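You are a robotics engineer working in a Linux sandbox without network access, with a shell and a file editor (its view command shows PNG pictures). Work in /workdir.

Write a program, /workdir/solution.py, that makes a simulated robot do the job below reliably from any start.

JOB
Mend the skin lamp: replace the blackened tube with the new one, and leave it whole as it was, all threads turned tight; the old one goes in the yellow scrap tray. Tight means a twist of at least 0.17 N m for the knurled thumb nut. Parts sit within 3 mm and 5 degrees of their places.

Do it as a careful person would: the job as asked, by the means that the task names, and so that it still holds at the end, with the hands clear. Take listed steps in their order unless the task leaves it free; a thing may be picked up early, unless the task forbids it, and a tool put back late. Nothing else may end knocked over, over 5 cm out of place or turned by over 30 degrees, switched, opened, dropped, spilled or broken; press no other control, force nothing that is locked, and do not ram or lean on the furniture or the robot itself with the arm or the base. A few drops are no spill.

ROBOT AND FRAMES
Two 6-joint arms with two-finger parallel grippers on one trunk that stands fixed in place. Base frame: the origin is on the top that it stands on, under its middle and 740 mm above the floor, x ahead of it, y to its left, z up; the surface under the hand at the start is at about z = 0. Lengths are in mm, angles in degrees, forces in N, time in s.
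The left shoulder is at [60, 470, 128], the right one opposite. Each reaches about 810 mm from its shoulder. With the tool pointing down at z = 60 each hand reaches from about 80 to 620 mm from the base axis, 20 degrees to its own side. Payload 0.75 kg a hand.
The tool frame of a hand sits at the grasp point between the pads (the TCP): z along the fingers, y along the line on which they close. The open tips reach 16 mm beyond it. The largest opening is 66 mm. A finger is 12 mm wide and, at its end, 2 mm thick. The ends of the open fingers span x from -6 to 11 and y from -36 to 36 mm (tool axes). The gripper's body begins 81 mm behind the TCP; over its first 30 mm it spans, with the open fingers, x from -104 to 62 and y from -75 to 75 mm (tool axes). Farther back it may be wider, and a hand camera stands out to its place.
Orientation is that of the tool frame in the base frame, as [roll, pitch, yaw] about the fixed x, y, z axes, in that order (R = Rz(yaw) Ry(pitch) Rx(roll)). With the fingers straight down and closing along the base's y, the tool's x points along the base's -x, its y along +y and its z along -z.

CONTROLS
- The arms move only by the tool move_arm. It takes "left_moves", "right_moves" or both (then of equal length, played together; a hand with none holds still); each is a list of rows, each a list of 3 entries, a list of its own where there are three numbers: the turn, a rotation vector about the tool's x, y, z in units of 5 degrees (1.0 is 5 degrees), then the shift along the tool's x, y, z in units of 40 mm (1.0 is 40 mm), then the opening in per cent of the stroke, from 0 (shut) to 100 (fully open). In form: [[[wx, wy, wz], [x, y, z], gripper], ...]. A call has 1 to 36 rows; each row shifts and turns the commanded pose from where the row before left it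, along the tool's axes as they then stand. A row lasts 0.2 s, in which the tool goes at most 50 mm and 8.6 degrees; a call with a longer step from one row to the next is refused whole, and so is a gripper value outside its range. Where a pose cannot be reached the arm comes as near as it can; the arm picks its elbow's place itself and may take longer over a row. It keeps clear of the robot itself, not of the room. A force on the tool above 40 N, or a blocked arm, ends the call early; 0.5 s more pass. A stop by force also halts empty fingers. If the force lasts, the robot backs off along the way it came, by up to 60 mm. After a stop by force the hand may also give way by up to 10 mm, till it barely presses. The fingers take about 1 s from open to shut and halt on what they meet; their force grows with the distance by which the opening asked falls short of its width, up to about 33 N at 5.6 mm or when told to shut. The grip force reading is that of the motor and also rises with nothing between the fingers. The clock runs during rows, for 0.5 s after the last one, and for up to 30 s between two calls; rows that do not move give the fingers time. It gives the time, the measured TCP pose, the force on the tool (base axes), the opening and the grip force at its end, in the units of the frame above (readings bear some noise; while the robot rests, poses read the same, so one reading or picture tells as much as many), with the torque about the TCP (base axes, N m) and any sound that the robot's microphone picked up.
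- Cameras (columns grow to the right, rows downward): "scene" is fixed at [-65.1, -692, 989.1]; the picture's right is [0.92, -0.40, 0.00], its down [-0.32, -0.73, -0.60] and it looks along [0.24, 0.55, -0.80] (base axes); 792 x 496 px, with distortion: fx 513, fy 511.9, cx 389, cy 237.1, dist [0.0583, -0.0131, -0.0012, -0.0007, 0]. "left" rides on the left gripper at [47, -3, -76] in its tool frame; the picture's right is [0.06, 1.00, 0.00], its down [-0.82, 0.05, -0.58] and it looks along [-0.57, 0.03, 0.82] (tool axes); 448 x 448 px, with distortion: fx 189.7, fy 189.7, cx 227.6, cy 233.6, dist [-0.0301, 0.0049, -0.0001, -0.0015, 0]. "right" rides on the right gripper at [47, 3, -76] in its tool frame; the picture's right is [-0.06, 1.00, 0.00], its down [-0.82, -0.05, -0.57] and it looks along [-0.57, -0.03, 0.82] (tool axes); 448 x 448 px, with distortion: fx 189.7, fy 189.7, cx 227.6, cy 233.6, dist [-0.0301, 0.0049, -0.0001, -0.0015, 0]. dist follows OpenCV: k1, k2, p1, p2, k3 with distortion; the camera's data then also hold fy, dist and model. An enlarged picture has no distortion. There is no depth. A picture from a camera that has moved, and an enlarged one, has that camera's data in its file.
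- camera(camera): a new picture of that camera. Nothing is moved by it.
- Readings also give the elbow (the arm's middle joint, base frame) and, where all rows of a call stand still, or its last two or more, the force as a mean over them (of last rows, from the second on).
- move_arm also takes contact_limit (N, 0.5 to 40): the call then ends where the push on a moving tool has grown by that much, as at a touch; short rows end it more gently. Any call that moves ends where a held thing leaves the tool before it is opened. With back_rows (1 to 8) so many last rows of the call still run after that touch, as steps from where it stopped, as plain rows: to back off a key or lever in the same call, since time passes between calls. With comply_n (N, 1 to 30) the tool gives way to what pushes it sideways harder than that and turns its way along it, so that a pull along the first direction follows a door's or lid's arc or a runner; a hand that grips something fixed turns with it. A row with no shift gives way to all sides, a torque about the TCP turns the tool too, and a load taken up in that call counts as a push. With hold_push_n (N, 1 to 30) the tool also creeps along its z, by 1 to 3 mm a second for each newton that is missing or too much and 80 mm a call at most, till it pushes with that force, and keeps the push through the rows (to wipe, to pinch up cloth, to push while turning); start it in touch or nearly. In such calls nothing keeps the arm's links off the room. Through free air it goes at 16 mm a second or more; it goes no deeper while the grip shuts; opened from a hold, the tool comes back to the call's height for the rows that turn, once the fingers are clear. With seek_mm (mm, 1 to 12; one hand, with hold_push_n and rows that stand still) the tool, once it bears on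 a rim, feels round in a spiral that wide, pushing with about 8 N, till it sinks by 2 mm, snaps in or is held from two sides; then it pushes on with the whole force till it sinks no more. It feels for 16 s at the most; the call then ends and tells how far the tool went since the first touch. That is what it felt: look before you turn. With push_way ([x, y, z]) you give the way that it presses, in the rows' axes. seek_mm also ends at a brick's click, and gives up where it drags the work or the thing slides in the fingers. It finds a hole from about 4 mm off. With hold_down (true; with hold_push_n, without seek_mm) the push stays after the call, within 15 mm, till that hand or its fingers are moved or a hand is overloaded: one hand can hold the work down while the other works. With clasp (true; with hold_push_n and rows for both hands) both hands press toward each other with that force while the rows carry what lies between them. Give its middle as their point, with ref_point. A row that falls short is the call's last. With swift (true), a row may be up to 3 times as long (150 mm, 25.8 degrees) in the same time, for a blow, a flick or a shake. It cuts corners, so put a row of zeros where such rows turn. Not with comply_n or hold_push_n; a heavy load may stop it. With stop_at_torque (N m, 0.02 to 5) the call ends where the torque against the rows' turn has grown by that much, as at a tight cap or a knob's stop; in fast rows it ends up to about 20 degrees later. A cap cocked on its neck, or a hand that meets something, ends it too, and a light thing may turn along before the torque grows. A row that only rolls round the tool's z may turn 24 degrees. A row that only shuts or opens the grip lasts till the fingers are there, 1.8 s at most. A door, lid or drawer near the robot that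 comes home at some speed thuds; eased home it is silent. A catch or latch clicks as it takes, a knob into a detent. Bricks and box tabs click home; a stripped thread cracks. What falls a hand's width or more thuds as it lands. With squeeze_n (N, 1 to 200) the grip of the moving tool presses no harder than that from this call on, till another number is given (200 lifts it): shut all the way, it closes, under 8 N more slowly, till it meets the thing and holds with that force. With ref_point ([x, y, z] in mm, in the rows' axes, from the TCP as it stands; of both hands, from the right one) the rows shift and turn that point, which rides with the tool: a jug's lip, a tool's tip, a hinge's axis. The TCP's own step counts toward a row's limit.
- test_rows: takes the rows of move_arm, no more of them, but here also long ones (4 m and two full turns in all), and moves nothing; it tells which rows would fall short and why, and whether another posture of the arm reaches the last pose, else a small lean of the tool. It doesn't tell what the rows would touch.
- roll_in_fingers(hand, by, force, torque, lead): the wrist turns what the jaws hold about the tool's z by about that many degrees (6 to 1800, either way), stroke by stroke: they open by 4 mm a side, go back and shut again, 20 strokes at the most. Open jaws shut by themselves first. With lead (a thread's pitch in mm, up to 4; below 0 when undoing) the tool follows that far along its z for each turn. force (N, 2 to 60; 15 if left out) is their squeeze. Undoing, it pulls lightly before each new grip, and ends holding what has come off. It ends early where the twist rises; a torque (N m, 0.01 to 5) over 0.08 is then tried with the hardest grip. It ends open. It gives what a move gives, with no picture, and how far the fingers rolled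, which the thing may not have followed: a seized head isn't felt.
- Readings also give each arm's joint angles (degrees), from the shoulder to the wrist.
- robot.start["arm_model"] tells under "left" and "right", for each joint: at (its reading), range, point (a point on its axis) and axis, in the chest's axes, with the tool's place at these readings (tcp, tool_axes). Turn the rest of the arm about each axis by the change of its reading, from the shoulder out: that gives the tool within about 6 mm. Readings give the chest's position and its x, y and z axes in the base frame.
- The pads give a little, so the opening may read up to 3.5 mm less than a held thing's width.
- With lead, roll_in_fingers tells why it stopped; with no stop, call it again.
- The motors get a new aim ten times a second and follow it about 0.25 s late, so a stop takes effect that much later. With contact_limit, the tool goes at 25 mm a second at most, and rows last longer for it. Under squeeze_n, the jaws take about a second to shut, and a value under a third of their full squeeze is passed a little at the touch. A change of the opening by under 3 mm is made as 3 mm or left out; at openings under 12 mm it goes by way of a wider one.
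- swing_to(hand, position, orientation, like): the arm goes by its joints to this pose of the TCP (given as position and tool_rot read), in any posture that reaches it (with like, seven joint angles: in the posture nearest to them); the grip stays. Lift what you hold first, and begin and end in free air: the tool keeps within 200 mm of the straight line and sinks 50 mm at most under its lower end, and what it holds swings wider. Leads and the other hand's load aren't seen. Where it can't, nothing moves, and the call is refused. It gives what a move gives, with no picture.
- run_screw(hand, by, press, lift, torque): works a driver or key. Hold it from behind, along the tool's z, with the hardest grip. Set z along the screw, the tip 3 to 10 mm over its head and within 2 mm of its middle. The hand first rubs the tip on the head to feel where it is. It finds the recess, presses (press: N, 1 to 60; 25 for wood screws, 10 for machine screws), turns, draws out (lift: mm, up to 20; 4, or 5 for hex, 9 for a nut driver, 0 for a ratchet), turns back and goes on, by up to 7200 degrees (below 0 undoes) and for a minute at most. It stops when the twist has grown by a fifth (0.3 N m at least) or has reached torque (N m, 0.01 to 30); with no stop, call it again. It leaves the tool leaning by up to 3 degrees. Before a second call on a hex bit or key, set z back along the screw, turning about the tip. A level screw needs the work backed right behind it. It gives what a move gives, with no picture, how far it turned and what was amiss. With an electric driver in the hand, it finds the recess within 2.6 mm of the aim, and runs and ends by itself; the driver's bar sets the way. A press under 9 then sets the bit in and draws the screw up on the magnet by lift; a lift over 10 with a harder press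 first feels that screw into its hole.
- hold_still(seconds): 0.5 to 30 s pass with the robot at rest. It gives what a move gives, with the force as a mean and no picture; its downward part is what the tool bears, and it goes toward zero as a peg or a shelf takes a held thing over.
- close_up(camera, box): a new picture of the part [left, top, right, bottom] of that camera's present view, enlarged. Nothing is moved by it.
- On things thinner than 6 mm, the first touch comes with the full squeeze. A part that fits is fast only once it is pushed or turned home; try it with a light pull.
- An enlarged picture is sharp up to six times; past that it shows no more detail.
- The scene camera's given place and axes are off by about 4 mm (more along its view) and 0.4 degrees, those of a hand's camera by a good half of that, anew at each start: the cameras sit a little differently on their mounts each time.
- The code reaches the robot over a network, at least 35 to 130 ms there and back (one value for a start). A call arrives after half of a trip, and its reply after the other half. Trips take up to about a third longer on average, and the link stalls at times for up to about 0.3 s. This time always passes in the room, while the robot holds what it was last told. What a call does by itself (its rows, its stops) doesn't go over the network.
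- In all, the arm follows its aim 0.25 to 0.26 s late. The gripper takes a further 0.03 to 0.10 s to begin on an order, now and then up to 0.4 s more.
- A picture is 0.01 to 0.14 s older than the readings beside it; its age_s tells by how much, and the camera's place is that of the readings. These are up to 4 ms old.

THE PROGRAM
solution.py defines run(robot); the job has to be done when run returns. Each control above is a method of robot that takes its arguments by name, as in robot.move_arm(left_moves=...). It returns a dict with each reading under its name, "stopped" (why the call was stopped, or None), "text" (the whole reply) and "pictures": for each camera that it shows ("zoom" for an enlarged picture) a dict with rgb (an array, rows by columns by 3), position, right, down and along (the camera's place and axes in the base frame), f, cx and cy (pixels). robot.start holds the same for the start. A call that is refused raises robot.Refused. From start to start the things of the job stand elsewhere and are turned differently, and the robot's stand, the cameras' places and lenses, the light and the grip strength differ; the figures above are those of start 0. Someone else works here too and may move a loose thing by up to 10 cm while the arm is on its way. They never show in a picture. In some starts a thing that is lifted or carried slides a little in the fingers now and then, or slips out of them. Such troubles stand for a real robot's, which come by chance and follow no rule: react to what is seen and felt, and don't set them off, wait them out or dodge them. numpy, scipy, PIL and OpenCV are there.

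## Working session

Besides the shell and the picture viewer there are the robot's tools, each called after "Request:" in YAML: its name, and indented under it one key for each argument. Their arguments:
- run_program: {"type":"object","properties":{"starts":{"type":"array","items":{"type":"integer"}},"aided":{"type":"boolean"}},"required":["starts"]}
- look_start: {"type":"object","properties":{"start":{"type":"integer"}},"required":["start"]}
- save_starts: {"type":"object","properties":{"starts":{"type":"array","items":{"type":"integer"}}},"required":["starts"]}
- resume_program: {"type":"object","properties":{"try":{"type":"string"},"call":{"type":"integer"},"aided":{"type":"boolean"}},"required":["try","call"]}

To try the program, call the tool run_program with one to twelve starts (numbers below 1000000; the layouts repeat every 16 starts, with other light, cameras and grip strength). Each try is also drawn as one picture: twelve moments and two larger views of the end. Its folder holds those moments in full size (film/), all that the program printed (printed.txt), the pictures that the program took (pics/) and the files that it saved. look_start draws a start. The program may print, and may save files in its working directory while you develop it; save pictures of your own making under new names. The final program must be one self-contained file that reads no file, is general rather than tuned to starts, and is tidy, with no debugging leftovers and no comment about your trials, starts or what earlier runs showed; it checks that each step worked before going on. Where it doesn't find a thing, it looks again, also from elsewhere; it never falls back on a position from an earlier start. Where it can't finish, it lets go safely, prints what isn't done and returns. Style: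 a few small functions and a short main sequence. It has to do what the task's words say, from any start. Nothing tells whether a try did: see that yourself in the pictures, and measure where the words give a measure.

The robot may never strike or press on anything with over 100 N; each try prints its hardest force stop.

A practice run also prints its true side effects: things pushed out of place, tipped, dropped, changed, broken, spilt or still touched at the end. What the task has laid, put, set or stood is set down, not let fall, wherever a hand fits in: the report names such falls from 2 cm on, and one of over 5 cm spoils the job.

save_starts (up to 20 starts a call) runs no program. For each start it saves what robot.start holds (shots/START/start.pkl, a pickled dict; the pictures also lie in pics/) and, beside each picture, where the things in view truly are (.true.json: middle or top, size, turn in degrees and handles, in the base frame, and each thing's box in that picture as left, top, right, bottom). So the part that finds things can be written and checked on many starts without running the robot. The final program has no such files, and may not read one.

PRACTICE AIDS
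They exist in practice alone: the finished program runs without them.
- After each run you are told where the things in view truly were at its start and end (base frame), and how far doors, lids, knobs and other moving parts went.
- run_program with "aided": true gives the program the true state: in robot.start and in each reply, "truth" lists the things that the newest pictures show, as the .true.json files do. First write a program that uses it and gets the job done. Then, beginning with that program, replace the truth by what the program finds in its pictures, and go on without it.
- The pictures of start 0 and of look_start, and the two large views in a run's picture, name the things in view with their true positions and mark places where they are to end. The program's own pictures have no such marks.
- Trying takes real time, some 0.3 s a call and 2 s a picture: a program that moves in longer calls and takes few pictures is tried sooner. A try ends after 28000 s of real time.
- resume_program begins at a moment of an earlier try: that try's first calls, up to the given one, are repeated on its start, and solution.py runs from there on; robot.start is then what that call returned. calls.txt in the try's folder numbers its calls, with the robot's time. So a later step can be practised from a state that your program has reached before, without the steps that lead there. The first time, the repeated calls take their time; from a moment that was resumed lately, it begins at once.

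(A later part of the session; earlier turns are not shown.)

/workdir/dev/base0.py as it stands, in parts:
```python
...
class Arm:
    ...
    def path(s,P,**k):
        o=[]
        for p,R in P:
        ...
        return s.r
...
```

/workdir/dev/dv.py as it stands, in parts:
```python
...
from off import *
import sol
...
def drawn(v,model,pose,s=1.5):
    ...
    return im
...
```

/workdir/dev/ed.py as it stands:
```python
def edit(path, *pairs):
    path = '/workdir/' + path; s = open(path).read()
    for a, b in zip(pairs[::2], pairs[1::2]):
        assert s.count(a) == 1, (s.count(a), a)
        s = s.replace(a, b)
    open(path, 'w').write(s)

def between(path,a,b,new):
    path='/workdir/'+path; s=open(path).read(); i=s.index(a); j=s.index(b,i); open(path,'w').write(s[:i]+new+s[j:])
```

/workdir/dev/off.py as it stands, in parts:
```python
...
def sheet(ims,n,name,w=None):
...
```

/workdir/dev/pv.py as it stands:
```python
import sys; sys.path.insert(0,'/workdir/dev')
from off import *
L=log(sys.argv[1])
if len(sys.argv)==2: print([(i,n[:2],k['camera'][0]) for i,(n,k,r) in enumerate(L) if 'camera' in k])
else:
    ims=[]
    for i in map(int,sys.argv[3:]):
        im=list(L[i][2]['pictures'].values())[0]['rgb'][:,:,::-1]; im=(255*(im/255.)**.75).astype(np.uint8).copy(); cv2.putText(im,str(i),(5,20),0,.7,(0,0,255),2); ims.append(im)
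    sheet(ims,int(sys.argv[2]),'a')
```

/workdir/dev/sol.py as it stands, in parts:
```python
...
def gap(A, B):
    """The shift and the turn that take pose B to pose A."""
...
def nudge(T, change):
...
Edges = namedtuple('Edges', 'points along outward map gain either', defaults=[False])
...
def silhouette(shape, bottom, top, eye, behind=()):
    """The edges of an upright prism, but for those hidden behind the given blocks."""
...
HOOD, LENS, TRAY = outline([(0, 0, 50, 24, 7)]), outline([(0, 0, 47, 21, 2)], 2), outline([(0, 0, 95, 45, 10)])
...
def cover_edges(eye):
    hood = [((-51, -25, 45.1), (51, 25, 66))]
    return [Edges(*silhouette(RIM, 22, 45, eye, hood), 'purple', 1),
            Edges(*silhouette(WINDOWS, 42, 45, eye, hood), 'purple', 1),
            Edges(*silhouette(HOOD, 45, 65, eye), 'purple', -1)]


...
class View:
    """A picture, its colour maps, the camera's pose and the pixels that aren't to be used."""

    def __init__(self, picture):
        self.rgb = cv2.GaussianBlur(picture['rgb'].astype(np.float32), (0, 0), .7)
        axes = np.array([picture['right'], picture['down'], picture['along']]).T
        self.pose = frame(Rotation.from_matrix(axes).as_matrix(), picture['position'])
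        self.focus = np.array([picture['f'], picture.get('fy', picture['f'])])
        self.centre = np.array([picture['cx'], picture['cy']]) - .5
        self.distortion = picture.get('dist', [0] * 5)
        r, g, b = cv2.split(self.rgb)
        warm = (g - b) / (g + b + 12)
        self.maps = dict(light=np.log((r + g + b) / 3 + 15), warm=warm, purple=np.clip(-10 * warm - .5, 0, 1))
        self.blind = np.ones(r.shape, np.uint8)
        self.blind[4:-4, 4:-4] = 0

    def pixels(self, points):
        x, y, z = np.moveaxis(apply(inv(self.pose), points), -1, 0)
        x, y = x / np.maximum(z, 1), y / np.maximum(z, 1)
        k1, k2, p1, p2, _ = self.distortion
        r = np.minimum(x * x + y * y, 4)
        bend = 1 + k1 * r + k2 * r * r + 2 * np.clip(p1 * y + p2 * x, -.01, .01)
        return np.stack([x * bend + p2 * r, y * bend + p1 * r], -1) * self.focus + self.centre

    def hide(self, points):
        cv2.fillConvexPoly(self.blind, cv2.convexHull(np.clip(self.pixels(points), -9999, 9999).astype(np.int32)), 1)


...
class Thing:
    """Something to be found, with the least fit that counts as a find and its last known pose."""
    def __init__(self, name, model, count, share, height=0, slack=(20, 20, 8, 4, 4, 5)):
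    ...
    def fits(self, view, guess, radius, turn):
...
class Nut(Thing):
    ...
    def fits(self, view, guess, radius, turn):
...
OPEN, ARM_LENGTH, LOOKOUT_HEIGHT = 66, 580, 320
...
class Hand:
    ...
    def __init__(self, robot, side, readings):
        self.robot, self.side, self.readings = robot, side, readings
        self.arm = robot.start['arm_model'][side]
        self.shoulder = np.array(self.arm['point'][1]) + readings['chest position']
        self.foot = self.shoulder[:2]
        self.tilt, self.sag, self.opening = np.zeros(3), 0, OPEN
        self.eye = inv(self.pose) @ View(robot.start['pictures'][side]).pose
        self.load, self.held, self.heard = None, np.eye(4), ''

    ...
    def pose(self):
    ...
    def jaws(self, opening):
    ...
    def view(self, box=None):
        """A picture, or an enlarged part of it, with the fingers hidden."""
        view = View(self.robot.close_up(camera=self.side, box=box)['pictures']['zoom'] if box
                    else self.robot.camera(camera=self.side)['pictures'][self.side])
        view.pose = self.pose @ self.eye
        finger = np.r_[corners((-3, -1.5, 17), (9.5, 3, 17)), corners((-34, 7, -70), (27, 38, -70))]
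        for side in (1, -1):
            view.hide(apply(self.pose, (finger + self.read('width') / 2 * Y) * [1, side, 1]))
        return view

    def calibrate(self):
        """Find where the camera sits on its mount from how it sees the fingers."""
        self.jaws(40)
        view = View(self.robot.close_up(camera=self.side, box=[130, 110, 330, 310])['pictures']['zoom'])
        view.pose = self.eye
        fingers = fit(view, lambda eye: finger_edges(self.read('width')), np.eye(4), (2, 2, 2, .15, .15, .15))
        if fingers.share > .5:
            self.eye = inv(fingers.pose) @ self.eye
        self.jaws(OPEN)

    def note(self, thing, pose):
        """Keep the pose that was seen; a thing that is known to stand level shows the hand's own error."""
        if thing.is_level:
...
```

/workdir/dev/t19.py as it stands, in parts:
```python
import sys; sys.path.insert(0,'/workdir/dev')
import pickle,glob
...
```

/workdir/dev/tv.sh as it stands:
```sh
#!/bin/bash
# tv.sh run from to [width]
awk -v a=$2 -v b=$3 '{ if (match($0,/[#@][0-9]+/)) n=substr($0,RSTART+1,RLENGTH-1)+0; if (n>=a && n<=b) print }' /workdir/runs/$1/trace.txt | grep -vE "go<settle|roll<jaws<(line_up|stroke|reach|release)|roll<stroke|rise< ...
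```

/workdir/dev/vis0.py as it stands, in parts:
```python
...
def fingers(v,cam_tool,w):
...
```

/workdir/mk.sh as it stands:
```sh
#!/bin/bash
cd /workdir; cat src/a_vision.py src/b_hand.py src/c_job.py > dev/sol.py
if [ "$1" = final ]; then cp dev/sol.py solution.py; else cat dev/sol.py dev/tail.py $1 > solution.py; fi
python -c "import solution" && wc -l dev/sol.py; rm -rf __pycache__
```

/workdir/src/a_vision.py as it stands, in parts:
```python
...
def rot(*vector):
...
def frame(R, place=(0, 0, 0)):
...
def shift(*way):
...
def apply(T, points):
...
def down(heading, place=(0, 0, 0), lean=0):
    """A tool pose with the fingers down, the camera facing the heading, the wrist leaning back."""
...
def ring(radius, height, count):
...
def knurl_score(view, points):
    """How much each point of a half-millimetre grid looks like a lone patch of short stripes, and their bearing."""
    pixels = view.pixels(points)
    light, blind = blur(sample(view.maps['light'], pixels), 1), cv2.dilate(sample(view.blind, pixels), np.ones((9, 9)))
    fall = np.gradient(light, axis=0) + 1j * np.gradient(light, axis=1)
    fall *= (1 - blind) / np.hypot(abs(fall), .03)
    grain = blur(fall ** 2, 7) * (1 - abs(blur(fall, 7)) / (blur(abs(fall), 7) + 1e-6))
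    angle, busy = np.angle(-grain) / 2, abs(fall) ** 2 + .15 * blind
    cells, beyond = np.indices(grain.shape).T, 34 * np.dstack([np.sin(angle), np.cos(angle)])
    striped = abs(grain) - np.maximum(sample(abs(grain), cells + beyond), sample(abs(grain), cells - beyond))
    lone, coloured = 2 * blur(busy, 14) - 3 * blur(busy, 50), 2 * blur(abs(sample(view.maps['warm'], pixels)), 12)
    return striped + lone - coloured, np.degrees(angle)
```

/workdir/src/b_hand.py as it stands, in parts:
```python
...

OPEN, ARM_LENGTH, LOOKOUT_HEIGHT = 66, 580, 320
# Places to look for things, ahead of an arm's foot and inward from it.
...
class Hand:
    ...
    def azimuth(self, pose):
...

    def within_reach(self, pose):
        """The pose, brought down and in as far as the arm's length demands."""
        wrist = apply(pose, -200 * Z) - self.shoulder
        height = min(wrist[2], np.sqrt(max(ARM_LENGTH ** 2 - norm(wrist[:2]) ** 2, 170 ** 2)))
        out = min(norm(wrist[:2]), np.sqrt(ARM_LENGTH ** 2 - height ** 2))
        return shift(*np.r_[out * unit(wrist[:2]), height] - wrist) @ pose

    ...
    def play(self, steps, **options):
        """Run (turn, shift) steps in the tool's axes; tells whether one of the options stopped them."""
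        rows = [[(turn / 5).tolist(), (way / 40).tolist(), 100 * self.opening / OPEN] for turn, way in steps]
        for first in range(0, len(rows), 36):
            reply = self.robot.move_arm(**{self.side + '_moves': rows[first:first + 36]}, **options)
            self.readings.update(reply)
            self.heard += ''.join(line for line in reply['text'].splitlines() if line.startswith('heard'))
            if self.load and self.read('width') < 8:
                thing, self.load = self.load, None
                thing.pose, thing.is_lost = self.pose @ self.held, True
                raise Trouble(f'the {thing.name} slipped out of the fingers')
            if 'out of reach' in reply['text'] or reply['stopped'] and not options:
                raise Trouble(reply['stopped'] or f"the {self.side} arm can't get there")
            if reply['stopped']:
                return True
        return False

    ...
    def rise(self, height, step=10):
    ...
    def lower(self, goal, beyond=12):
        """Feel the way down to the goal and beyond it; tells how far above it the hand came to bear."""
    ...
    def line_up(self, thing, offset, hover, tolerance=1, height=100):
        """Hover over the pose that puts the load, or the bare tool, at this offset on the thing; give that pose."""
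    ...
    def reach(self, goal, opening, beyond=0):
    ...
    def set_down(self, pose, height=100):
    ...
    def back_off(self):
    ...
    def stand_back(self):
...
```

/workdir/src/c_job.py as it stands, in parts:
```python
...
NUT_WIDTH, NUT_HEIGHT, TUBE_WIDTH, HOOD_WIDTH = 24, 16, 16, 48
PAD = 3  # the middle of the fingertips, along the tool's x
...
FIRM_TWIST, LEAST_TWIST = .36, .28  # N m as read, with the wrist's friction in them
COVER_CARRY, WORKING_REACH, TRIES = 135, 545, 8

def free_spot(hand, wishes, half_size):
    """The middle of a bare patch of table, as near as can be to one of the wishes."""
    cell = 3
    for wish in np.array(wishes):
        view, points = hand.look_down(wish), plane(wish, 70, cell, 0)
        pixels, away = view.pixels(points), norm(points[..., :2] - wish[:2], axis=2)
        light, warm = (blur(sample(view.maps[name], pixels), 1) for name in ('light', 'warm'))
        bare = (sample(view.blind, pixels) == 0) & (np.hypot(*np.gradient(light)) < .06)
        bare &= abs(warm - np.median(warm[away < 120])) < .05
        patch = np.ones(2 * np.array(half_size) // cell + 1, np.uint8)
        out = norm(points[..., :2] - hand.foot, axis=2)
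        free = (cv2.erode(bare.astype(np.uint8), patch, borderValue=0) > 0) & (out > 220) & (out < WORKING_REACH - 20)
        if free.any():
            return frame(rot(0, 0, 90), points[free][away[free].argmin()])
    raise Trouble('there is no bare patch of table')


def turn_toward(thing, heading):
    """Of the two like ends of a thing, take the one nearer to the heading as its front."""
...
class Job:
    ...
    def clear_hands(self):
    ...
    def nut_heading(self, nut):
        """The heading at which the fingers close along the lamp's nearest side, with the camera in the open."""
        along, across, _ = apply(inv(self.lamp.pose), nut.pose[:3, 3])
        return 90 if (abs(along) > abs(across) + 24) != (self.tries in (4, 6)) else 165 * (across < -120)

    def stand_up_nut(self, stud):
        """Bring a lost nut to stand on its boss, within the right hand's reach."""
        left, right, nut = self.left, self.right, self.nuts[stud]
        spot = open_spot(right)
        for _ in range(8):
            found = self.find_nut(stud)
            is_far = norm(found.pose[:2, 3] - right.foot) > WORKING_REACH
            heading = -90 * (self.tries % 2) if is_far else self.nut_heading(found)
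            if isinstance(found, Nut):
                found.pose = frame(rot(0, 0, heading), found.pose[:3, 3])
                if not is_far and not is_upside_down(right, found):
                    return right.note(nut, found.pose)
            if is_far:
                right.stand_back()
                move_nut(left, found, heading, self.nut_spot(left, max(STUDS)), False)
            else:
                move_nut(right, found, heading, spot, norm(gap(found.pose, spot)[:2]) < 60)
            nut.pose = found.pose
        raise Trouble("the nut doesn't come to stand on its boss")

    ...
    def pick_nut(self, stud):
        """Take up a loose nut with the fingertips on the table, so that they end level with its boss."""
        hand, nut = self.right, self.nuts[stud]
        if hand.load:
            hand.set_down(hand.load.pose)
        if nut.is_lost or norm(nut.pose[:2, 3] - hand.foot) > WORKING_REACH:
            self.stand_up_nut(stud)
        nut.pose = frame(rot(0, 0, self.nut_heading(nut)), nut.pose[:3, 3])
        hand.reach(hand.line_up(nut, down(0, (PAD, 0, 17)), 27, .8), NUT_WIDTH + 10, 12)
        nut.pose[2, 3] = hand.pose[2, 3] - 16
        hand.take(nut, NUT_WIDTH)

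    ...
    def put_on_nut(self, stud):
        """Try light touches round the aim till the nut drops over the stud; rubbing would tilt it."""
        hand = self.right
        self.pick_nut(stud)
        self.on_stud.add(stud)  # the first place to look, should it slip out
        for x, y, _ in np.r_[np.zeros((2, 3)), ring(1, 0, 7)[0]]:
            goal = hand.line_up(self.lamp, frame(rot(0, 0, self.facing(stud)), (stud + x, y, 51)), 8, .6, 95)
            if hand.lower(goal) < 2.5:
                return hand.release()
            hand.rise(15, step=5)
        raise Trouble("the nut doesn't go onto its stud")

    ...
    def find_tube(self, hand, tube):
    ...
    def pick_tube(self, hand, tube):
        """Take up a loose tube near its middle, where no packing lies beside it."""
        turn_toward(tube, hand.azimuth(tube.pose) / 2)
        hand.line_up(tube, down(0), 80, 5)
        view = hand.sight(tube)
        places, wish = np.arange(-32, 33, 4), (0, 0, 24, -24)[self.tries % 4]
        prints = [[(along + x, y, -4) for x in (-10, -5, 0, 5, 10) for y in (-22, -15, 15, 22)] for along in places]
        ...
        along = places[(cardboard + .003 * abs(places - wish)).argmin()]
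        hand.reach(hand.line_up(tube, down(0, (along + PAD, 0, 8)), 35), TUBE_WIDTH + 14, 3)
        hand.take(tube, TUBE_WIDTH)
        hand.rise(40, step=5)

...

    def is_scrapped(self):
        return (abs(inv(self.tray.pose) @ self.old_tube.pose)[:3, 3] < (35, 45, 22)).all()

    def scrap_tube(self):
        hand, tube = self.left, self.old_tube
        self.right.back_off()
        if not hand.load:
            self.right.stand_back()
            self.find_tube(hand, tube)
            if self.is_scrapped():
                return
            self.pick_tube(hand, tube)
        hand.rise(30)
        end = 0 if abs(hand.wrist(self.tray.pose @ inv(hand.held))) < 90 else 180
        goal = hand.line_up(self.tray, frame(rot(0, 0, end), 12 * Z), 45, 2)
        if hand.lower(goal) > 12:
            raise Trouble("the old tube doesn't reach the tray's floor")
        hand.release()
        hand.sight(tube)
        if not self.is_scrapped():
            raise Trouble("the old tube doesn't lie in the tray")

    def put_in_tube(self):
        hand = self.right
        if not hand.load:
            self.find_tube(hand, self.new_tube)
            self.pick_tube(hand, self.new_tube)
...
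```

```bash
cd /workdir && python - <<'E'
import sys; sys.path.insert(0,'/workdir/dev')
from ed import *
edit('src/a_vision.py','''    def __init__(self, picture):''','''    def __init__(self, picture, cast=0):''',
"warm = (g - b) / (g + b + 12)\n","warm = (g - b) / (g + b + 12) - cast\n",
"np.clip(-10 * warm - .5, 0, 1)","np.clip(-10 * warm - .4, 0, 1)",
'''"""A picture, its colour maps, the camera's pose and the pixels that aren't to be used."""''','''"""A picture, its maps less the camera's colour cast, the camera's pose and the pixels that aren't to be used."""''')
edit('src/b_hand.py',"self.tilt, self.sag, self.opening = np.zeros(3), 0, OPEN","self.tilt, self.sag, self.cast, self.opening = np.zeros(3), 0, 0, OPEN",
"['pictures'][self.side])\n        view.pose","['pictures'][self.side], self.cast)\n        view.pose",
'''"""Find where the camera sits on its mount from how it sees the fingers."""''','''"""Find where the camera sits on its mount from the fingers, and its colour cast from the table."""''',
'''        self.jaws(OPEN)

    def note''','''        self.jaws(OPEN)
        self.cast += np.median(self.view().maps['warm'][:200])

    def note''')
E
./mk.sh; cat > dev/t20.py <<'E'
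import sys; sys.path.insert(0,'/workdir/dev')
import pickle,glob
from sol import *
from multiprocessing import Pool
np.set_printoptions(precision=2,suppress=True,linewidth=180)
D=pickle.load(open('/tmp/cov.pkl','rb'))
def one(d):
    out=[]
    for cast in (-.01,d['cast']):
        v=View(d['pic'],cast); v.pose=d['pose']; v.blind=np.unpackbits(d['bl']).reshape(448,448)
        g=d['guess'] if norm(gap(d['guess'],d['res'])[:3])<20 else d['res']
        out.append(max(Thing('c',cover_edges,60,.45).fits(v,g,20,5),key=lambda f:f.count))
    return np.r_[out[0].share,out[1].share,gap(out[1].pose,out[0].pose)]
R=np.array(Pool(8).map(one,D)); w=np.array([d['w'] for d in D])
for m in (w>60,(w>20)&(w<25),(w>40)&(w<52)): print(m.sum(),'mean',R[m].mean(0),'sd',R[m].std(0)[2:5],'min',R[m].min(0)[:2])
for d,r in zip(D,R):
    if norm(r[2:4])>1.2 and d['pose'][2,3]<250: print(d['run'],d['c'],d['name'],d['w'],r[:5])
E
python dev/t20.py
```

```text
1038 dev/sol.py
511 mean [ 0.7   0.7  -0.    0.03 -0.02 -0.    0.04 -0.  ] sd [0.06 0.29 0.18] min [0.45 0.48]
174 mean [ 0.7   0.71 -0.02 -0.19  0.05  0.05  0.    0.  ] sd [0.06 1.14 0.22] min [0.53 0.54]
66 mean [ 0.78  0.78 -0.    0.   -0.    0.   -0.    0.  ] sd [0.01 0.01 0.01] min [0.73 0.72]
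024_start41 413 lamp 23.5 [ 0.57  0.58 -0.01  4.03 -0.02]
024_start41 418 lamp 23.5 [ 0.58  0.59 -0.02  3.21  0.09]
024_start41 420 lamp 23.5 [0.54 0.54 0.03 3.25 0.11]
024_start41 430 lamp 66.0 [0.51 0.52 0.39 2.78 0.82]
024_start41 435 lamp 66.0 [ 0.48  0.48  0.19  3.24 -0.58]
024_start41 437 lamp 66.0 [0.49 0.5  0.37 2.79 0.51]
024_start41 518 lamp 66.0 [ 0.47  0.51  0.04  3.3  -0.57]
024_start41 521 lamp 66.0 [0.45 0.49 0.46 2.39 0.6 ]
025_start37 388 lamp 17.7 [ 0.31  0.39 18.85 -4.92 -4.37]
026_start52 287 lamp 23.0 [ 0.65  0.74 -0.45 -5.17  1.23]
026_start52 584 lamp 23.0 [ 0.61  0.72 -0.29 -5.44  1.22]
026_start52 586 lamp 23.0 [ 0.73  0.7  -0.23 -3.83  0.79]
026_start52 588 lamp 23.0 [ 0.7   0.68 -0.24 -4.4   0.93]
026_start52 590 lamp 23.0 [ 0.71  0.7  -0.2  -4.12  0.86]
026_start52 599 lamp 23.0 [ 0.7   0.66 -0.23 -4.05  0.87]
026_start52 601 lamp 23.0 [ 0.71  0.69 -0.15 -4.13  0.88]
026_start52 610 lamp 23.0 [ 0.7   0.66 -0.15 -4.15  0.87]
026_start52 618 lamp 23.0 [ 0.72  0.67 -0.31 -3.99  0.85]
026_start52 627 lamp 23.0 [ 0.71  0.71 -0.28 -4.41  0.93]
```

```bash
cd /workdir && cat > dev/t21.py <<'E'
import sys; sys.path.insert(0,'/workdir/dev')
from dv import *
D=pickle.load(open('/tmp/cov.pkl','rb')); ims=[]
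for a in sys.argv[1:]:
    r,c=a.split(':'); d=[d for d in D if d['run']==r and d['c']==int(c)][0]
    v=View(d['pic'],d['cast']); v.pose=d['pose']; v.blind=np.unpackbits(d['bl']).reshape(448,448); v.raw=d['pic']['rgb']
    f=max(Thing('c',cover_edges,60,.45).fits(v,d['guess'],20,5),key=lambda f:f.count); print(f.pose[:3,3],f.count,f.share,[t[1:] for t in d['truth'] if 'cover' in t[0]])
    ims.append(drawn(v,cover_edges,f.pose,2)[230:730,180:720])
sheet(ims,3,'a')
E
python dev/t21.py 024_start41:413 024_start41:435 026_start52:590
```

```text
[ 130.83 -134.35    0.18] 156 0.5777777777777777 [([131.0, -136.0, 43.0], -89.0)]
[ 129.83 -133.96   -0.44] 175 0.48342541436464087 [([130.0, -135.0, 43.0], -89.0)]
[ 135.21 -135.62    1.11] 122 0.6971428571428572 [([130.0, -135.0, 43.0], -89.0)]
```

View /workdir/v/a.png

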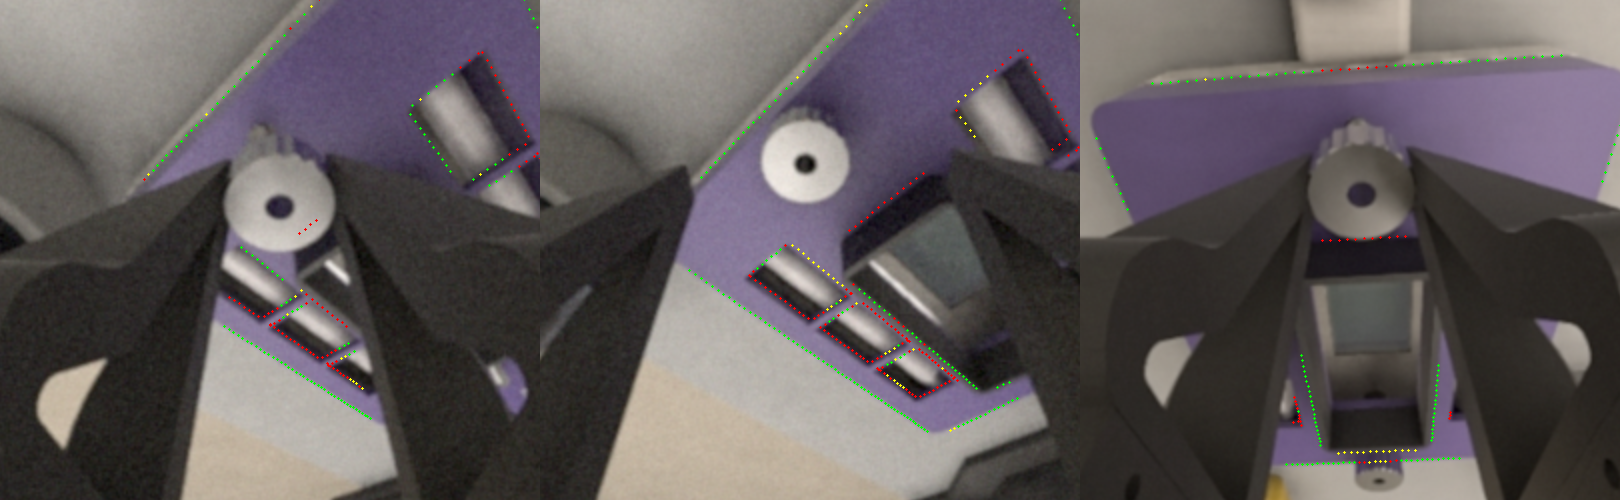

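```bash
cd /workdir && cat > dev/t20.py <<'E'
import sys; sys.path.insert(0,'/workdir/dev')
import pickle,glob
from sol import *
from multiprocessing import Pool
cv2.setNumThreads(1)
np.set_printoptions(precision=2,suppress=True,linewidth=180)
D=[d for d in pickle.load(open('/tmp/cov.pkl','rb')) if d['w']>20]
def one(d):
    out=[]; rng=np.random.default_rng(d['c'])
    off=rng.normal(0,1,6)*[3,3,2,1,1,1]
    for k in range(4):
        v=View(d['pic'],d['cast']); v.pose=d['pose']; v.blind=np.unpackbits(d['bl']).reshape(448,448)
        r,g,b=cv2.split(v.rgb); w=v.maps['warm']; c=-w*(g+b+12)
        if k==1: v.maps['purple']=.6*np.log(np.maximum(c,4))
        if k==2: v.maps['purple']=.8*np.log(np.maximum(c,5))
        if k==3: v.maps['purple']=np.clip(c/np.percentile(g,75)*7-.2,0,1)
        g=d['guess'] if norm(gap(d['guess'],d['res'])[:3])<20 else d['res']
        out.append([max(Thing('c',cover_edges,60,.45).fits(v,x,20,5),key=lambda f:f.count) for x in (g,nudge(g,off))])
    return [np.r_[o[0].share,gap(o[0].pose,out[0][0].pose)[:3],norm(gap(o[0].pose,o[1].pose)[:2])] for o in out]
R=np.array(Pool(8).map(one,D)); w=np.array([d['w'] for d in D]); z=np.array([d['pose'][2,3] for d in D])
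for m in ((w>60)&(z>250),(w>60)&(z<250),(w>20)&(w<25),(w>40)&(w<52)):
  for k in range(4): r=R[m,k]; print(m.sum(),k,'mean',r.mean(0)[:4],'sd',r.std(0)[1:4],'min',r.min(0)[:1],'unstable',(r[:,4]>1).sum(),'moved',(norm(r[:,1:3],axis=1)>1).sum())
E
time python dev/t20.py
```

```text
30 0 mean [0.7 0.  0.  0. ] sd [0. 0. 0.] min [0.64] unstable 0 moved 0
30 1 mean [ 0.83  0.01 -0.01  0.06] sd [0.04 0.02 0.08] min [0.75] unstable 0 moved 0
30 2 mean [ 0.85  0.02 -0.01  0.08] sd [0.05 0.02 0.08] min [0.77] unstable 0 moved 0
30 3 mean [ 0.83  0.   -0.    0.05] sd [0.05 0.02 0.07] min [0.75] unstable 0 moved 0
481 0 mean [0.7 0.  0.  0. ] sd [0. 0. 0.] min [0.48] unstable 0 moved 0
481 1 mean [ 0.74 -0.    0.    0.04] sd [0.06 0.04 0.21] min [0.54] unstable 0 moved 0
481 2 mean [0.74 0.   0.   0.07] sd [0.05 0.04 0.18] min [0.55] unstable 0 moved 0
481 3 mean [ 0.73 -0.   -0.    0.06] sd [0.05 0.04 0.17] min [0.54] unstable 0 moved 0
174 0 mean [0.71 0.   0.   0.  ] sd [0. 0. 0.] min [0.54] unstable 0 moved 0
174 1 mean [0.74 0.01 0.02 0.03] sd [0.04 0.04 0.04] min [0.55] unstable 0 moved 0
174 2 mean [0.75 0.01 0.02 0.03] sd [0.04 0.04 0.04] min [0.55] unstable 0 moved 0
174 3 mean [0.74 0.01 0.02 0.03] sd [0.04 0.04 0.03] min [0.54] unstable 0 moved 0
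66 0 mean [0.78 0.   0.   0.  ] sd [0. 0. 0.] min [0.72] unstable 0 moved 0
66 1 mean [ 0.78  0.    0.01 -0.  ] sd [0.01 0.01 0.01] min [0.73] unstable 0 moved 0
66 2 mean [ 0.79  0.01  0.01 -0.01] sd [0.02 0.02 0.03] min [0.74] unstable 0 moved 0
66 3 mean [ 0.77  0.01  0.01 -0.01] sd [0.03 0.02 0.03] min [0.72] unstable 0 moved 0
real	9m3.457s
user	17m49.859s
sys	0m1.566s
```

```bash
cd /workdir && python - <<'E'
import sys; sys.path.insert(0,'/workdir/dev')
from ed import *
edit('src/a_vision.py',"warm=warm, purple=np.clip(-10 * warm - .4, 0, 1))","warm=warm, purple=np.clip(-15 * warm - .45, 0, 1),\n                         vivid=np.log(np.maximum(-warm * (g + b + 12), 5)))",
"45, eye, hood), 'purple', 1),\n            Edges(*silhouette(HOOD, 45, 65, eye), 'purple', -1)]","45, eye, hood), 'vivid', .8),\n            Edges(*silhouette(HOOD, 45, 65, eye), 'vivid', -.8)]")
E
./mk.sh; cat > dev/t20.py <<'E'
import sys; sys.path.insert(0,'/workdir/dev')
import pickle,glob
from sol import *
np.set_printoptions(precision=2,suppress=True,linewidth=180)
D=[d for i,d in enumerate(pickle.load(open('/tmp/cov.pkl','rb'))) if d['w']>20 and (i%4==0 or d['run'] in ('026_start52','024_start41','025_start33'))]
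def one(d):
    v=View(d['pic'],d['cast']); v.pose=d['pose']; v.blind=np.unpackbits(d['bl']).reshape(448,448)
    g=d['guess'] if norm(gap(d['guess'],d['res'])[:3])<20 else d['res']
    f=max(Thing('c',cover_edges,60,.45).fits(v,g,20,5),key=lambda f:f.count)
    return np.r_[f.share,gap(f.pose,d['res'])[:3]]
R=np.array(list(map(one,D))); print(R.mean(0),R.min(0))
print([(d['run'][-2:],d['c'],round(float(r[2]),1)) for d,r in zip(D,R) if norm(r[1:3])>1])
E
time python dev/t20.py; grep -A1 -B1 "#109 \|#126 " runs/026_start43/trace.txt | grep "#109 " | cut -c1-300;  python - <<'E'
import pickle
L=pickle.load(open('/workdir/runs/026_start51/log.pkl','rb'))
for i in (521,522,523,524,525,526): print(L[i][2]['right_joint angles'],L[i][2]['right_moment'])
E
```

```text
1039 dev/sol.py
[ 0.75  0.   -0.06  0.09] [ 0.55 -0.48 -5.4  -0.12]
[('41', 413, 4.2), ('41', 418, 3.2), ('41', 420, 3.3), ('41', 430, 2.7), ('41', 435, 2.9), ('41', 437, 2.8), ('41', 518, 2.8), ('41', 521, 2.3), ('52', 287, -5.2), ('52', 584, -5.4), ('52', 586, -3.8), ('52', 588, -4.3), ('52', 590, -4.1), ('52', 599, -4.0), ('52', 601, -4.0), ('52', 610, -4.1), ('52', 618, -3.9), ('52', 627, -4.3)]
  #109 212.3 r go<settle<line_up [75.0, -2.3, 97.6] J -2.8 F [0.3, 2.7, 6.5] Mz 0.0 w 65.8   ["right hand out of reach, approached as far as the arm can: row 1 (row 1: the arm would meet the robot's body; short by 10.0 mm and 0.0 degrees)"]
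[72.3, -10.7, 0.0, 134.3, -0.2, 56.6, 63.2] [-0.43, 0.17, 0.2]
[72.1, -10.8, 0.0, 134.4, 0.0, 56.6, 66.2] [0.17, -0.25, 0.33]
[72.4, -10.8, 0.0, 134.4, -0.4, 56.6, 70.6] [0.26, -0.09, 0.35]
[72.3, -10.8, 0.0, 134.4, -0.2, 56.7, 73.6] [0.25, -0.19, 0.52]
[72.3, -10.8, 0.0, 134.4, -0.2, 56.7, 73.6] [0.0, -0.06, 0.02]
[72.3, -10.8, 0.0, 134.4, -0.2, 56.7, 73.6] [0.0, -0.04, 0.06]
real	0m56.600s
user	0m55.228s
sys	0m1.383s
```

```bash
cd /workdir && for r in runs/02[56]*; do echo -n "${r:5} "; grep -E "heard.*pop" $r/trace.txt | sed -E "s/.*(#[0-9]+).* (\[[^]]*\]) J.* F (\[[^]]*\]).*w ([0-9.]+).*heard(.*)/\1 \2 \3 \4 \5/" | tr '\n' ' '; grep -m1 "rise<scrap_tube" $r/trace.txt | sed -E "s/.* (\[[^]]*\]) J.* F (\[[^]]*\]).*w ([0-9.]+)/\1 \2 \3/" | cut -c1-110; done; python dev/pv.py 026_start33 | cut -c1-900
```

```text
025_start33 025_start36 #202 [187.3, -84.5, 40.0] [-0.7, 3.8, -4.3] 14.3 : pop'] [187.0, -83.3, 61.1] [0.1, -1.3, -6.7] 14.3   
025_start37 #207 [179.9, -92.9, 38.4] [-0.5, 2.4, -4.0] 14.1 : pop'] [178.7, -91.4, 64.3] [1.5, -2.7, -6.5] 14.1   
025_start38 #208 [178.4, -98.7, 39.2] [0.6, -2.8, -7.3] 14.2 : pop'] [177.7, -98.7, 68.2] [0.9, -3.5, -6.8] 14.2   
025_start39 #210 [181.6, -98.9, 44.0] [-0.6, 1.2, -6.5] 14.3 : pop'] [181.7, -98.2, 70.7] [0.2, -4.0, -6.3] 14.3   
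025_start40 #205 [182.3, -90.3, 45.2] [0.6, -0.3, -6.0] 14.2 : pop'] [182.4, -89.3, 74.1] [0.6, -0.7, -6.8] 14.2   
025_start41 #210 [182.0, -90.3, 45.8] [-0.9, -0.4, -7.8] 14.3 : pop'] [181.6, -89.9, 74.6] [1.1, -0.9, -6.8] 14.3   
025_start43 #281 [176.9, -104.9, 47.6] [-1.0, 5.6, -5.0] 14.2 : pop'] [175.4, -104.0, 69.4] [0.2, -2.2, -7.3] 14.2   
026_start33 #210 [179.3, -99.8, 41.6] [0.4, -2.0, -7.3] 14.4 : pop'] [180.2, -100.9, 71.6] [-0.3, -1.2, 0.0] 4 the held thing left the tool;  
026_start37 #220 [190.6, -104.4, 44.3] [1.1, -3.8, -7.1] 14.6 : pop'] [190.9, -105.7, 73.3] [0.8, -3.4, -6.4] 14.3   
026_start43 #318 [177.4, -101.7, 50.3] [-0.2, -1.3, -7.3] 14.2 : pop'] [177.3, -102.2, 80.0] [0.9, -1.7, -6.9] 14.2   
026_start48 #199 [183.7, -92.3, 46.6] [0.7, -0.9, -5.5] 14.3 : pop'] [183.4, -92.2, 77.0] [0.8, -2.9, -7.9] 14.3   
026_start49 #202 [180.3, -98.0, 48.1] [0.0, -0.5, 3.4] 2 : pop'] [178.4, -93.5, 93.7] [1.0, -3.6, -6.8] 14.3   
026_start50 #355 [177.9, -108.3, 43.6] [-1.6, 6.3, -5.9] 14.2 : pop'] [176.7, -107.7, 63.8] [0.2, -2.4, -6.0] 14.2   
026_start51 #199 [182.3, -94.7, 38.1] [-0.2, 2.8, -5.6] 13.8 : pop'] [181.5, -94.8, 64.3] [0.2, -1.5, -6.5] 13.8   
026_start52 #349 [187.7, -89.6, 40.1] [-1.0, 5.3, -4.3] 14.4 : pop'] [186.8, -89.6, 64.6] [0.9, -0.8, -6.9] 14.4   
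[(3, 'cl', 'l'), (7, 'cl', 'r'), (10, 'ca', 'r'), (13, 'ca', 'r'), (14, 'ca', 'r'), (16, 'ca', 'r'), (19, 'ca', 'r'), (23, 'ca', 'r'), (24, 'ca', 'r'), (74, 'ca', 'r'), (81, 'ca', 'r'), (83, 'ca', 'r'), (86, 'ca', 'r'), (91, 'ca', 'r'), (94, 'ca', 'r'), (95, 'ca', 'r'), (145, 'ca', 'r'), (151, 'ca', 'r'), (153, 'ca', 'r'), (157, 'ca', 'r'), (159, 'ca', 'r'), (162, 'ca', 'r'), (172, 'ca', 'r'), (174, 'ca', 'l'), (177, 'ca', 'l'), (179, 'ca', 'l'), (182, 'ca', 'r'), (185, 'ca', 'r'), (187, 'ca', 'r'), (192, 'ca', 'l'), (196, 'ca', 'l'), (224, 'ca', 'l'), (227, 'ca', 'l'), (229, 'ca', 'l'), (231, 'ca', 'l'), (233, 'ca', 'l'), (235, 'ca', 'l'), (237, 'ca', 'l'), (239, 'ca', 'l'), (241, 'ca', 'l'), (243, 'ca', 'l'), (245, 'ca', 'l'), (250, 'ca', 'l'), (253, 'ca', 'l'), (255, 'ca', 'l'), (257, 'ca', 'l'), (259, 'ca', 'l'), (261, 'ca', 'l'), (263, 'ca', 'l'), (265, 'ca', 'l'), (267, 'ca', 'l'),
```

```bash
cd /workdir && grep "lying nut" runs/026_start52/trace.txt | grep -v None | sed -E "s/\[\(\[.*//" | head -8; python - <<'E'
import pickle
for r in ('52','50','43'):
    L=pickle.load(open(f'/workdir/runs/026_start{r}/log.pkl','rb')); last=None; o=[]
    for i,(n,k,x) in enumerate(L):
        for t in x.get('truth') or []:
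            if 'tray' in t['name'] and 'centre' in t and t['centre']!=last: last=t['centre']; o.append((i,last[:2]))
    print(r,o)
E
dev/tv.sh 026_start52 90 215 120 | grep -E "^ @.*nut.* \[[-0-9]+.*\] \[\(|grip|==|thud" | grep -v None | sed -E 's/,\(\[1[23][0-9],-2[12][0-9],53.*//; s/ J .* w / w /' | awk '!(/ nut 20/ && p ~ / nut 20/){print} {p=$0}' | head -50
```

```text
  @134 lying nut 170 [127.9, 69.6, 0.0, 0.0, 0.0, 12.5] [(0, 0.67), (0, 0.49)] 
  @138 lying nut 20 [125.4, 68.6, 0.0, 0.0, 0.0, 11.3] [(0, 0.67), (0, 0.43)] 
  @141 lying nut 20 [124.4, 71.1, 0.0, 0.0, 0.0, 13.7] [(0, 0.72), (0, 0.49)] 
  @143 lying nut 20 [123.4, 71.1, 0.0, 0.0, 0.0, 14.7] [(0, 0.73), (0, 0.52)] 
  lined lying nut [ 1.16  0.6   2.07  0.44  0.25 -0.98] tilt [0.34 0.03 0.  ] sag -1.2 held [0.0, 0.0, 0.0, 0.0, 0.0, 0.0]
  @157 lying nut 170 [293.0, -731.4, 0.0, 0.0, 0.0, 110.7] [(1, 1.08), (0, 0.51)] 
  @161 lying nut 20 [294.0, -731.4, 0.0, 0.0, 0.0, 110.8] [(0, 0.76), (0, 0.41)] 
  @164 lying nut 20 [291.5, -732.9, 0.0, 0.0, 0.0, 113.0] [(0, 0.83), (0, 0.47)] 
52 [(0, [254.0, 160.0]), (360, [255.0, 159.0]), (361, [250.0, 160.0]), (362, [249.0, 161.0]), (741, [249.0, 162.0]), (744, [248.0, 168.0]), (745, [247.0, 171.0]), (865, [247.0, 170.0]), (867, [246.0, 177.0]), (986, [247.0, 176.0])]
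50 [(0, [254.0, 160.0]), (368, [255.0, 159.0]), (369, [255.0, 160.0]), (370, [256.0, 158.0]), (371, [252.0, 158.0]), (372, [251.0, 160.0])]
43 [(0, [254.0, 160.0]), (328, [254.0, 159.0]), (329, [258.0, 159.0]), (330, [257.0, 159.0])]
== pick_nut [87] #91
== stand_up_nut [87] #91
== find_nut [87] #94
== clear_hands [] #94
== spot_nut [0.72] #96
== spot_nut [0.72] #98
== spot_nut [0.72] #100
== spot_nut [0.72] #102
== spot_nut [0.72] #104
== spot_nut [0.72] #106
== spot_nut [0.72] #108
== spot_nut [0.72] #110
== spot_nut [0.72] #112
== clear_hands [] #114
== spot_nut [0.57] #116
== spot_nut [0.57] #118
== spot_nut [0.57] #120
== spot_nut [0.57] #122
== spot_nut [0.57] #124
== spot_nut [0.57] #126
== spot_nut [0.57] #128
== spot_nut [0.57] #130
== spot_nut [0.57] #132
 @134 lying nut 170 [127.9,69.6,0,0,0,12.5] [(0,0.67),(0,0.49)] [([126,68,12],106,90)
 @138 lying nut 20 [125.4,68.6,0,0,0,11.3] [(0,0.67),(0,0.43)] [([126,68,12],106,90)
#146 r roll<jaws<grip [124,74.4,17.9] w 15.6 
== find_nut [87] #153
== clear_hands [] #153
== spot_nut [0.72] #155
 @157 lying nut 170 [293,-731.4,0,0,0,110.7] [(1,1.08),(0,0.51)] [([295,-734,12],22,90)
 @161 lying nut 20 [294,-731.4,0,0,0,110.8] [(0,0.76),(0,0.41)] [([295,-734,12],22,90)
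#175 r roll<jaws<grip [288.6,-725.5,14.7] w 23.4 
== find_nut [87] #180
== clear_hands [] #180
== spot_nut [0.72] #182
 @184 nut 170 [298.7,-735.7,-2.5,-0,0.1,90] [(46,0.57)] [([297,-739,8],-43,0)
 @188 nut 20 [297.5,-736.5,-1.2,-0,-0,90] [(65,0.81)] [([297,-739,8],-43,0)
```

```bash
cd /workdir && dev/tv.sh 026_start50 362 376 170 | sed -E "s/\[\(\[.*//" ; dev/tv.sh 026_start52 690 745 120 | grep -E "lying|reach" | grep -v None | sed -E "s/\[\(\[.*//" | head -12;  python dev/pv.py 026_start52 3 $(grep -E "@(69|7[0-4])[0-9] lying nut (170|20) \[" runs/026_start52/trace.txt | grep -oE "@[0-9]+" | tr -d @ | head -3)
```

```text
 @362 old tube 10 [252.9,158.7,100.8,-4.6,0.1,92.5] [(51,0.63),(42,0.59)] 
 @362 tray 20 [255.3,157.4,-5.5,0.3,0.9,92.7] [(93,0.86),(70,0.76)] 
 @365 old tube 10 [257.5,159.2,58.7,0.4,0.2,92.8] [(59,0.73),(59,0.86)] 
 @365 tray 20 [256.7,156.4,1.4,-0.6,-1.1,92.8] [(78,0.9),(26,0.31)] 
 @367 old tube 10 [255.3,156.4,56.3,0.3,0.1,92.8] [(62,0.77),(62,0.89)] 
 @367 tray 20 [255.4,157.3,0.3,0,0,92.8] [(78,0.89),(5,0.06)] 
 lined tray [-0.07 -0.86 -0.78 0.26 0.12 -0.02] sag 0.1 held [-35.1,0.2,15.9,-14,-0.2,-0.2]
#368 l go<lower<scrap_tube [254,194.2,23.5] J -50.8 F [1,-1.2,-2.2] w 14.2 L6 row 20 T 
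#369 l go<lower<scrap_tube [253.6,194.7,23.6] J -51.0 F [-0.6,-0.5,-2] w 14.2 L8 row 3 T 
#370 l go<lower<scrap_tube [254.8,193.8,23.7] J -51.0 F [-1.5,1.4,-1.4] w 14.2 L10 row 4 T 
 short 4.7 [ 1.33 -1.26 4.72 -0.22 -0.38 0.1 ]
#372 l go<rise<release [253.2,196.8,93.4] w 24.2 
 @373 old tube 20 [256.6,157,10.4,-2.8,-0.4,94] [(74,0.71),(40,0.38)] 
== is_scrapped [] #373
== clear_hands [] #373
#374 l go<travel<slipping [297.7,470.2,320.6] w 24.2 
#375 r go<travel<slipping [297.9,-470.8,318.1] w 6.0 
== put_in_tube [] #375
== find_tube [] #375
#376 r go<travel<slipping [174.3,-160.8,318.6] w 66.0 
 @694 lying nut 170 [252.4,223.1,0,0,0,88.9] [(0,0.6),(0,0.59)] 
!! TROUBLE ("the lying nut isn't where it was",) #701
 @729 lying nut 170 [255.4,111.1,0,0,0,88] [(0,0.64),(0,-0.1)] 
 @736 lying nut 20 [253.9,122.1,0,0,0,89.1] [(0,0.53),(0,-0.34)] 
 @739 lying nut 20 [253.9,121.1,0,0,0,89.8] [(0,0.64),(0,-0.39)] 
 lined lying nut [ 0.5 0.71 0.84 -0.14 -0.19 -0.77] sag -2.5 
#741 l go<lower<reach [257.7,122,35.9] J 58.4 F [0.5,-0.6,-0.6] w 37.4 L6 row 14 T 
#742 l go<lower<reach [257.8,122.1,35.7] J 58.5 F [0.6,0,0.6] w 37.4 L8 row 3 T 
#743 l go<lower<reach [258.4,121.4,35.7] J 59.0 F [1.5,-2.9,2.9] w 37.8 L10 row 5 T 
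```

View /workdir/v/a.png

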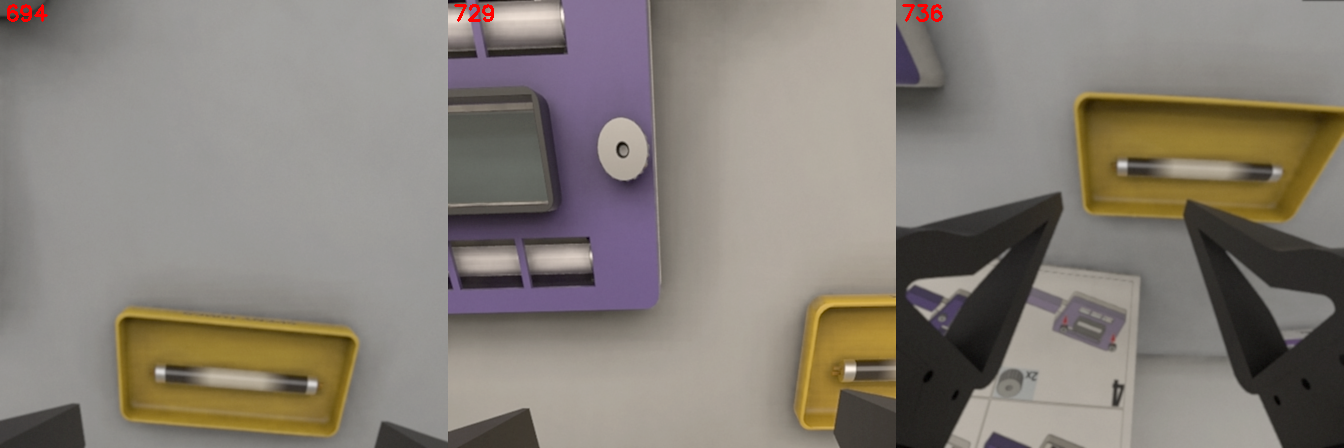

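```bash
cd /workdir && python - <<'E'
import sys; sys.path.insert(0,'/workdir/dev')
from ed import *
edit('src/a_vision.py',"pixels)), 12)\n","pixels)), 20)\n")
edit('src/b_hand.py',"if 'out of reach' in reply['text'] or reply['stopped'] and not options:","if len(rows) > 1 and 'out of reach' in reply['text'] or reply['stopped'] and not options:",
"OPEN, ARM_LENGTH, LOOKOUT_HEIGHT = 66, 580, 320","OPEN, ARM_LENGTH, WORKING_REACH, LOOKOUT_HEIGHT = 66, 580, 555, 320",
'''    def within_reach(self, pose):''','''    def reaches(self, thing):
        return norm(thing.pose[:2, 3] - self.foot) < WORKING_REACH

    def within_reach(self, pose):''')
edit('src/c_job.py',"COVER_CARRY, WORKING_REACH, TRIES = 135, 545, 8","COVER_CARRY, TRIES = 135, 8",
"WORKING_REACH - 20","WORKING_REACH - 30",
"is_far = norm(found.pose[:2, 3] - right.foot) > WORKING_REACH","is_far = not right.reaches(found)",
"if nut.is_lost or norm(nut.pose[:2, 3] - hand.foot) > WORKING_REACH:","if nut.is_lost or not hand.reaches(nut):",
"self.tries in (4, 6)","self.tries in (3, 5, 7)",
"ring(1, 0, 7)[0]]","ring(1, 0, 3)[0]]","if hand.lower(goal) < 2.5:","if hand.lower(goal) < 2.2:",
'''        hand.reach(hand.line_up(tube, down(0, (along + PAD, 0, 8)), 35), TUBE_WIDTH + 14, 3)
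''','''        if tube.pose[0, 3] > 330:  # lean away from what stands behind it
            tube.pose = tube.pose @ frame(rot(12 * tube.pose[0, 1], 0, 0))
        hand.reach(hand.line_up(tube, down(0, (along + PAD, 0, 8)), 35), TUBE_WIDTH + 14, 3)
''',
'''        turn_toward(tube, hand.azimuth(tube.pose) / 2)
''','''        turn_toward(tube, hand.azimuth(tube.pose) / 2)
''')
between('src/c_job.py','    def is_scrapped','        hand.rise(30)','''    def is_scrapped(self):
        return (abs(inv(self.tray.pose) @ self.old_tube.pose)[:3, 3] < (12 + 3 * self.tries, 45, 22)).all()

    def hand_over_tube(self):
        """The right hand brings the old tube within the left one's reach."""
        hand, tube = self.right, self.old_tube
        self.clear_hands()
        spot = free_spot(hand, apply(self.lamp.pose, [(115, -125, 0)]), (24, 80)) @ shift(0, 0, 8)
        self.find_tube(hand, tube)
        self.pick_tube(hand, tube)
        hand.set_down(spot)
        hand.stand_back()

    def scrap_tube(self):
        hand, tube = self.left, self.old_tube
        self.right.back_off()
        if not hand.load:
            self.clear_hands()
            self.find_tube(hand, tube)
            if self.is_scrapped():
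                return
            if not hand.reaches(tube):
                self.hand_over_tube()
                self.find_tube(hand, tube)
            self.pick_tube(hand, tube)
''')
E
./mk.sh; sed -n '/def pick_tube/,/def pull_out/p' src/c_job.py
```

```text
1057 dev/sol.py
    def pick_tube(self, hand, tube):
        """Take up a loose tube near its middle, where no packing lies beside it."""
        turn_toward(tube, hand.azimuth(tube.pose) / 2)
        hand.line_up(tube, down(0), 80, 5)
        view = hand.sight(tube)
        places, wish = np.arange(-32, 33, 4), (0, 0, 24, -24)[self.tries % 4]
        prints = [[(along + x, y, -4) for x in (-10, -5, 0, 5, 10) for y in (-22, -15, 15, 22)] for along in places]
        cardboard = (sample(view.maps['warm'], view.pixels(apply(tube.pose, prints))) > .15).mean(1)
        along = places[(cardboard + .003 * abs(places - wish)).argmin()]
        if tube.pose[0, 3] > 330:  # lean away from what stands behind it
            tube.pose = tube.pose @ frame(rot(12 * tube.pose[0, 1], 0, 0))
        hand.reach(hand.line_up(tube, down(0, (along + PAD, 0, 8)), 35), TUBE_WIDTH + 14, 3)
        hand.take(tube, TUBE_WIDTH)
        hand.rise(40, step=5)

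    def pull_out_tube(self):
```

```bash
cd /workdir && sed -i "s/    plans = .*/    plans = [['far'], ['old tube'], ['nut'], ['nut', 'old tube'], ['nut', 'nut'], ['old tube', 'new tube']]/" dev/x2.py && ./mk.sh dev/x2.py
```

```text
1057 dev/sol.py
```

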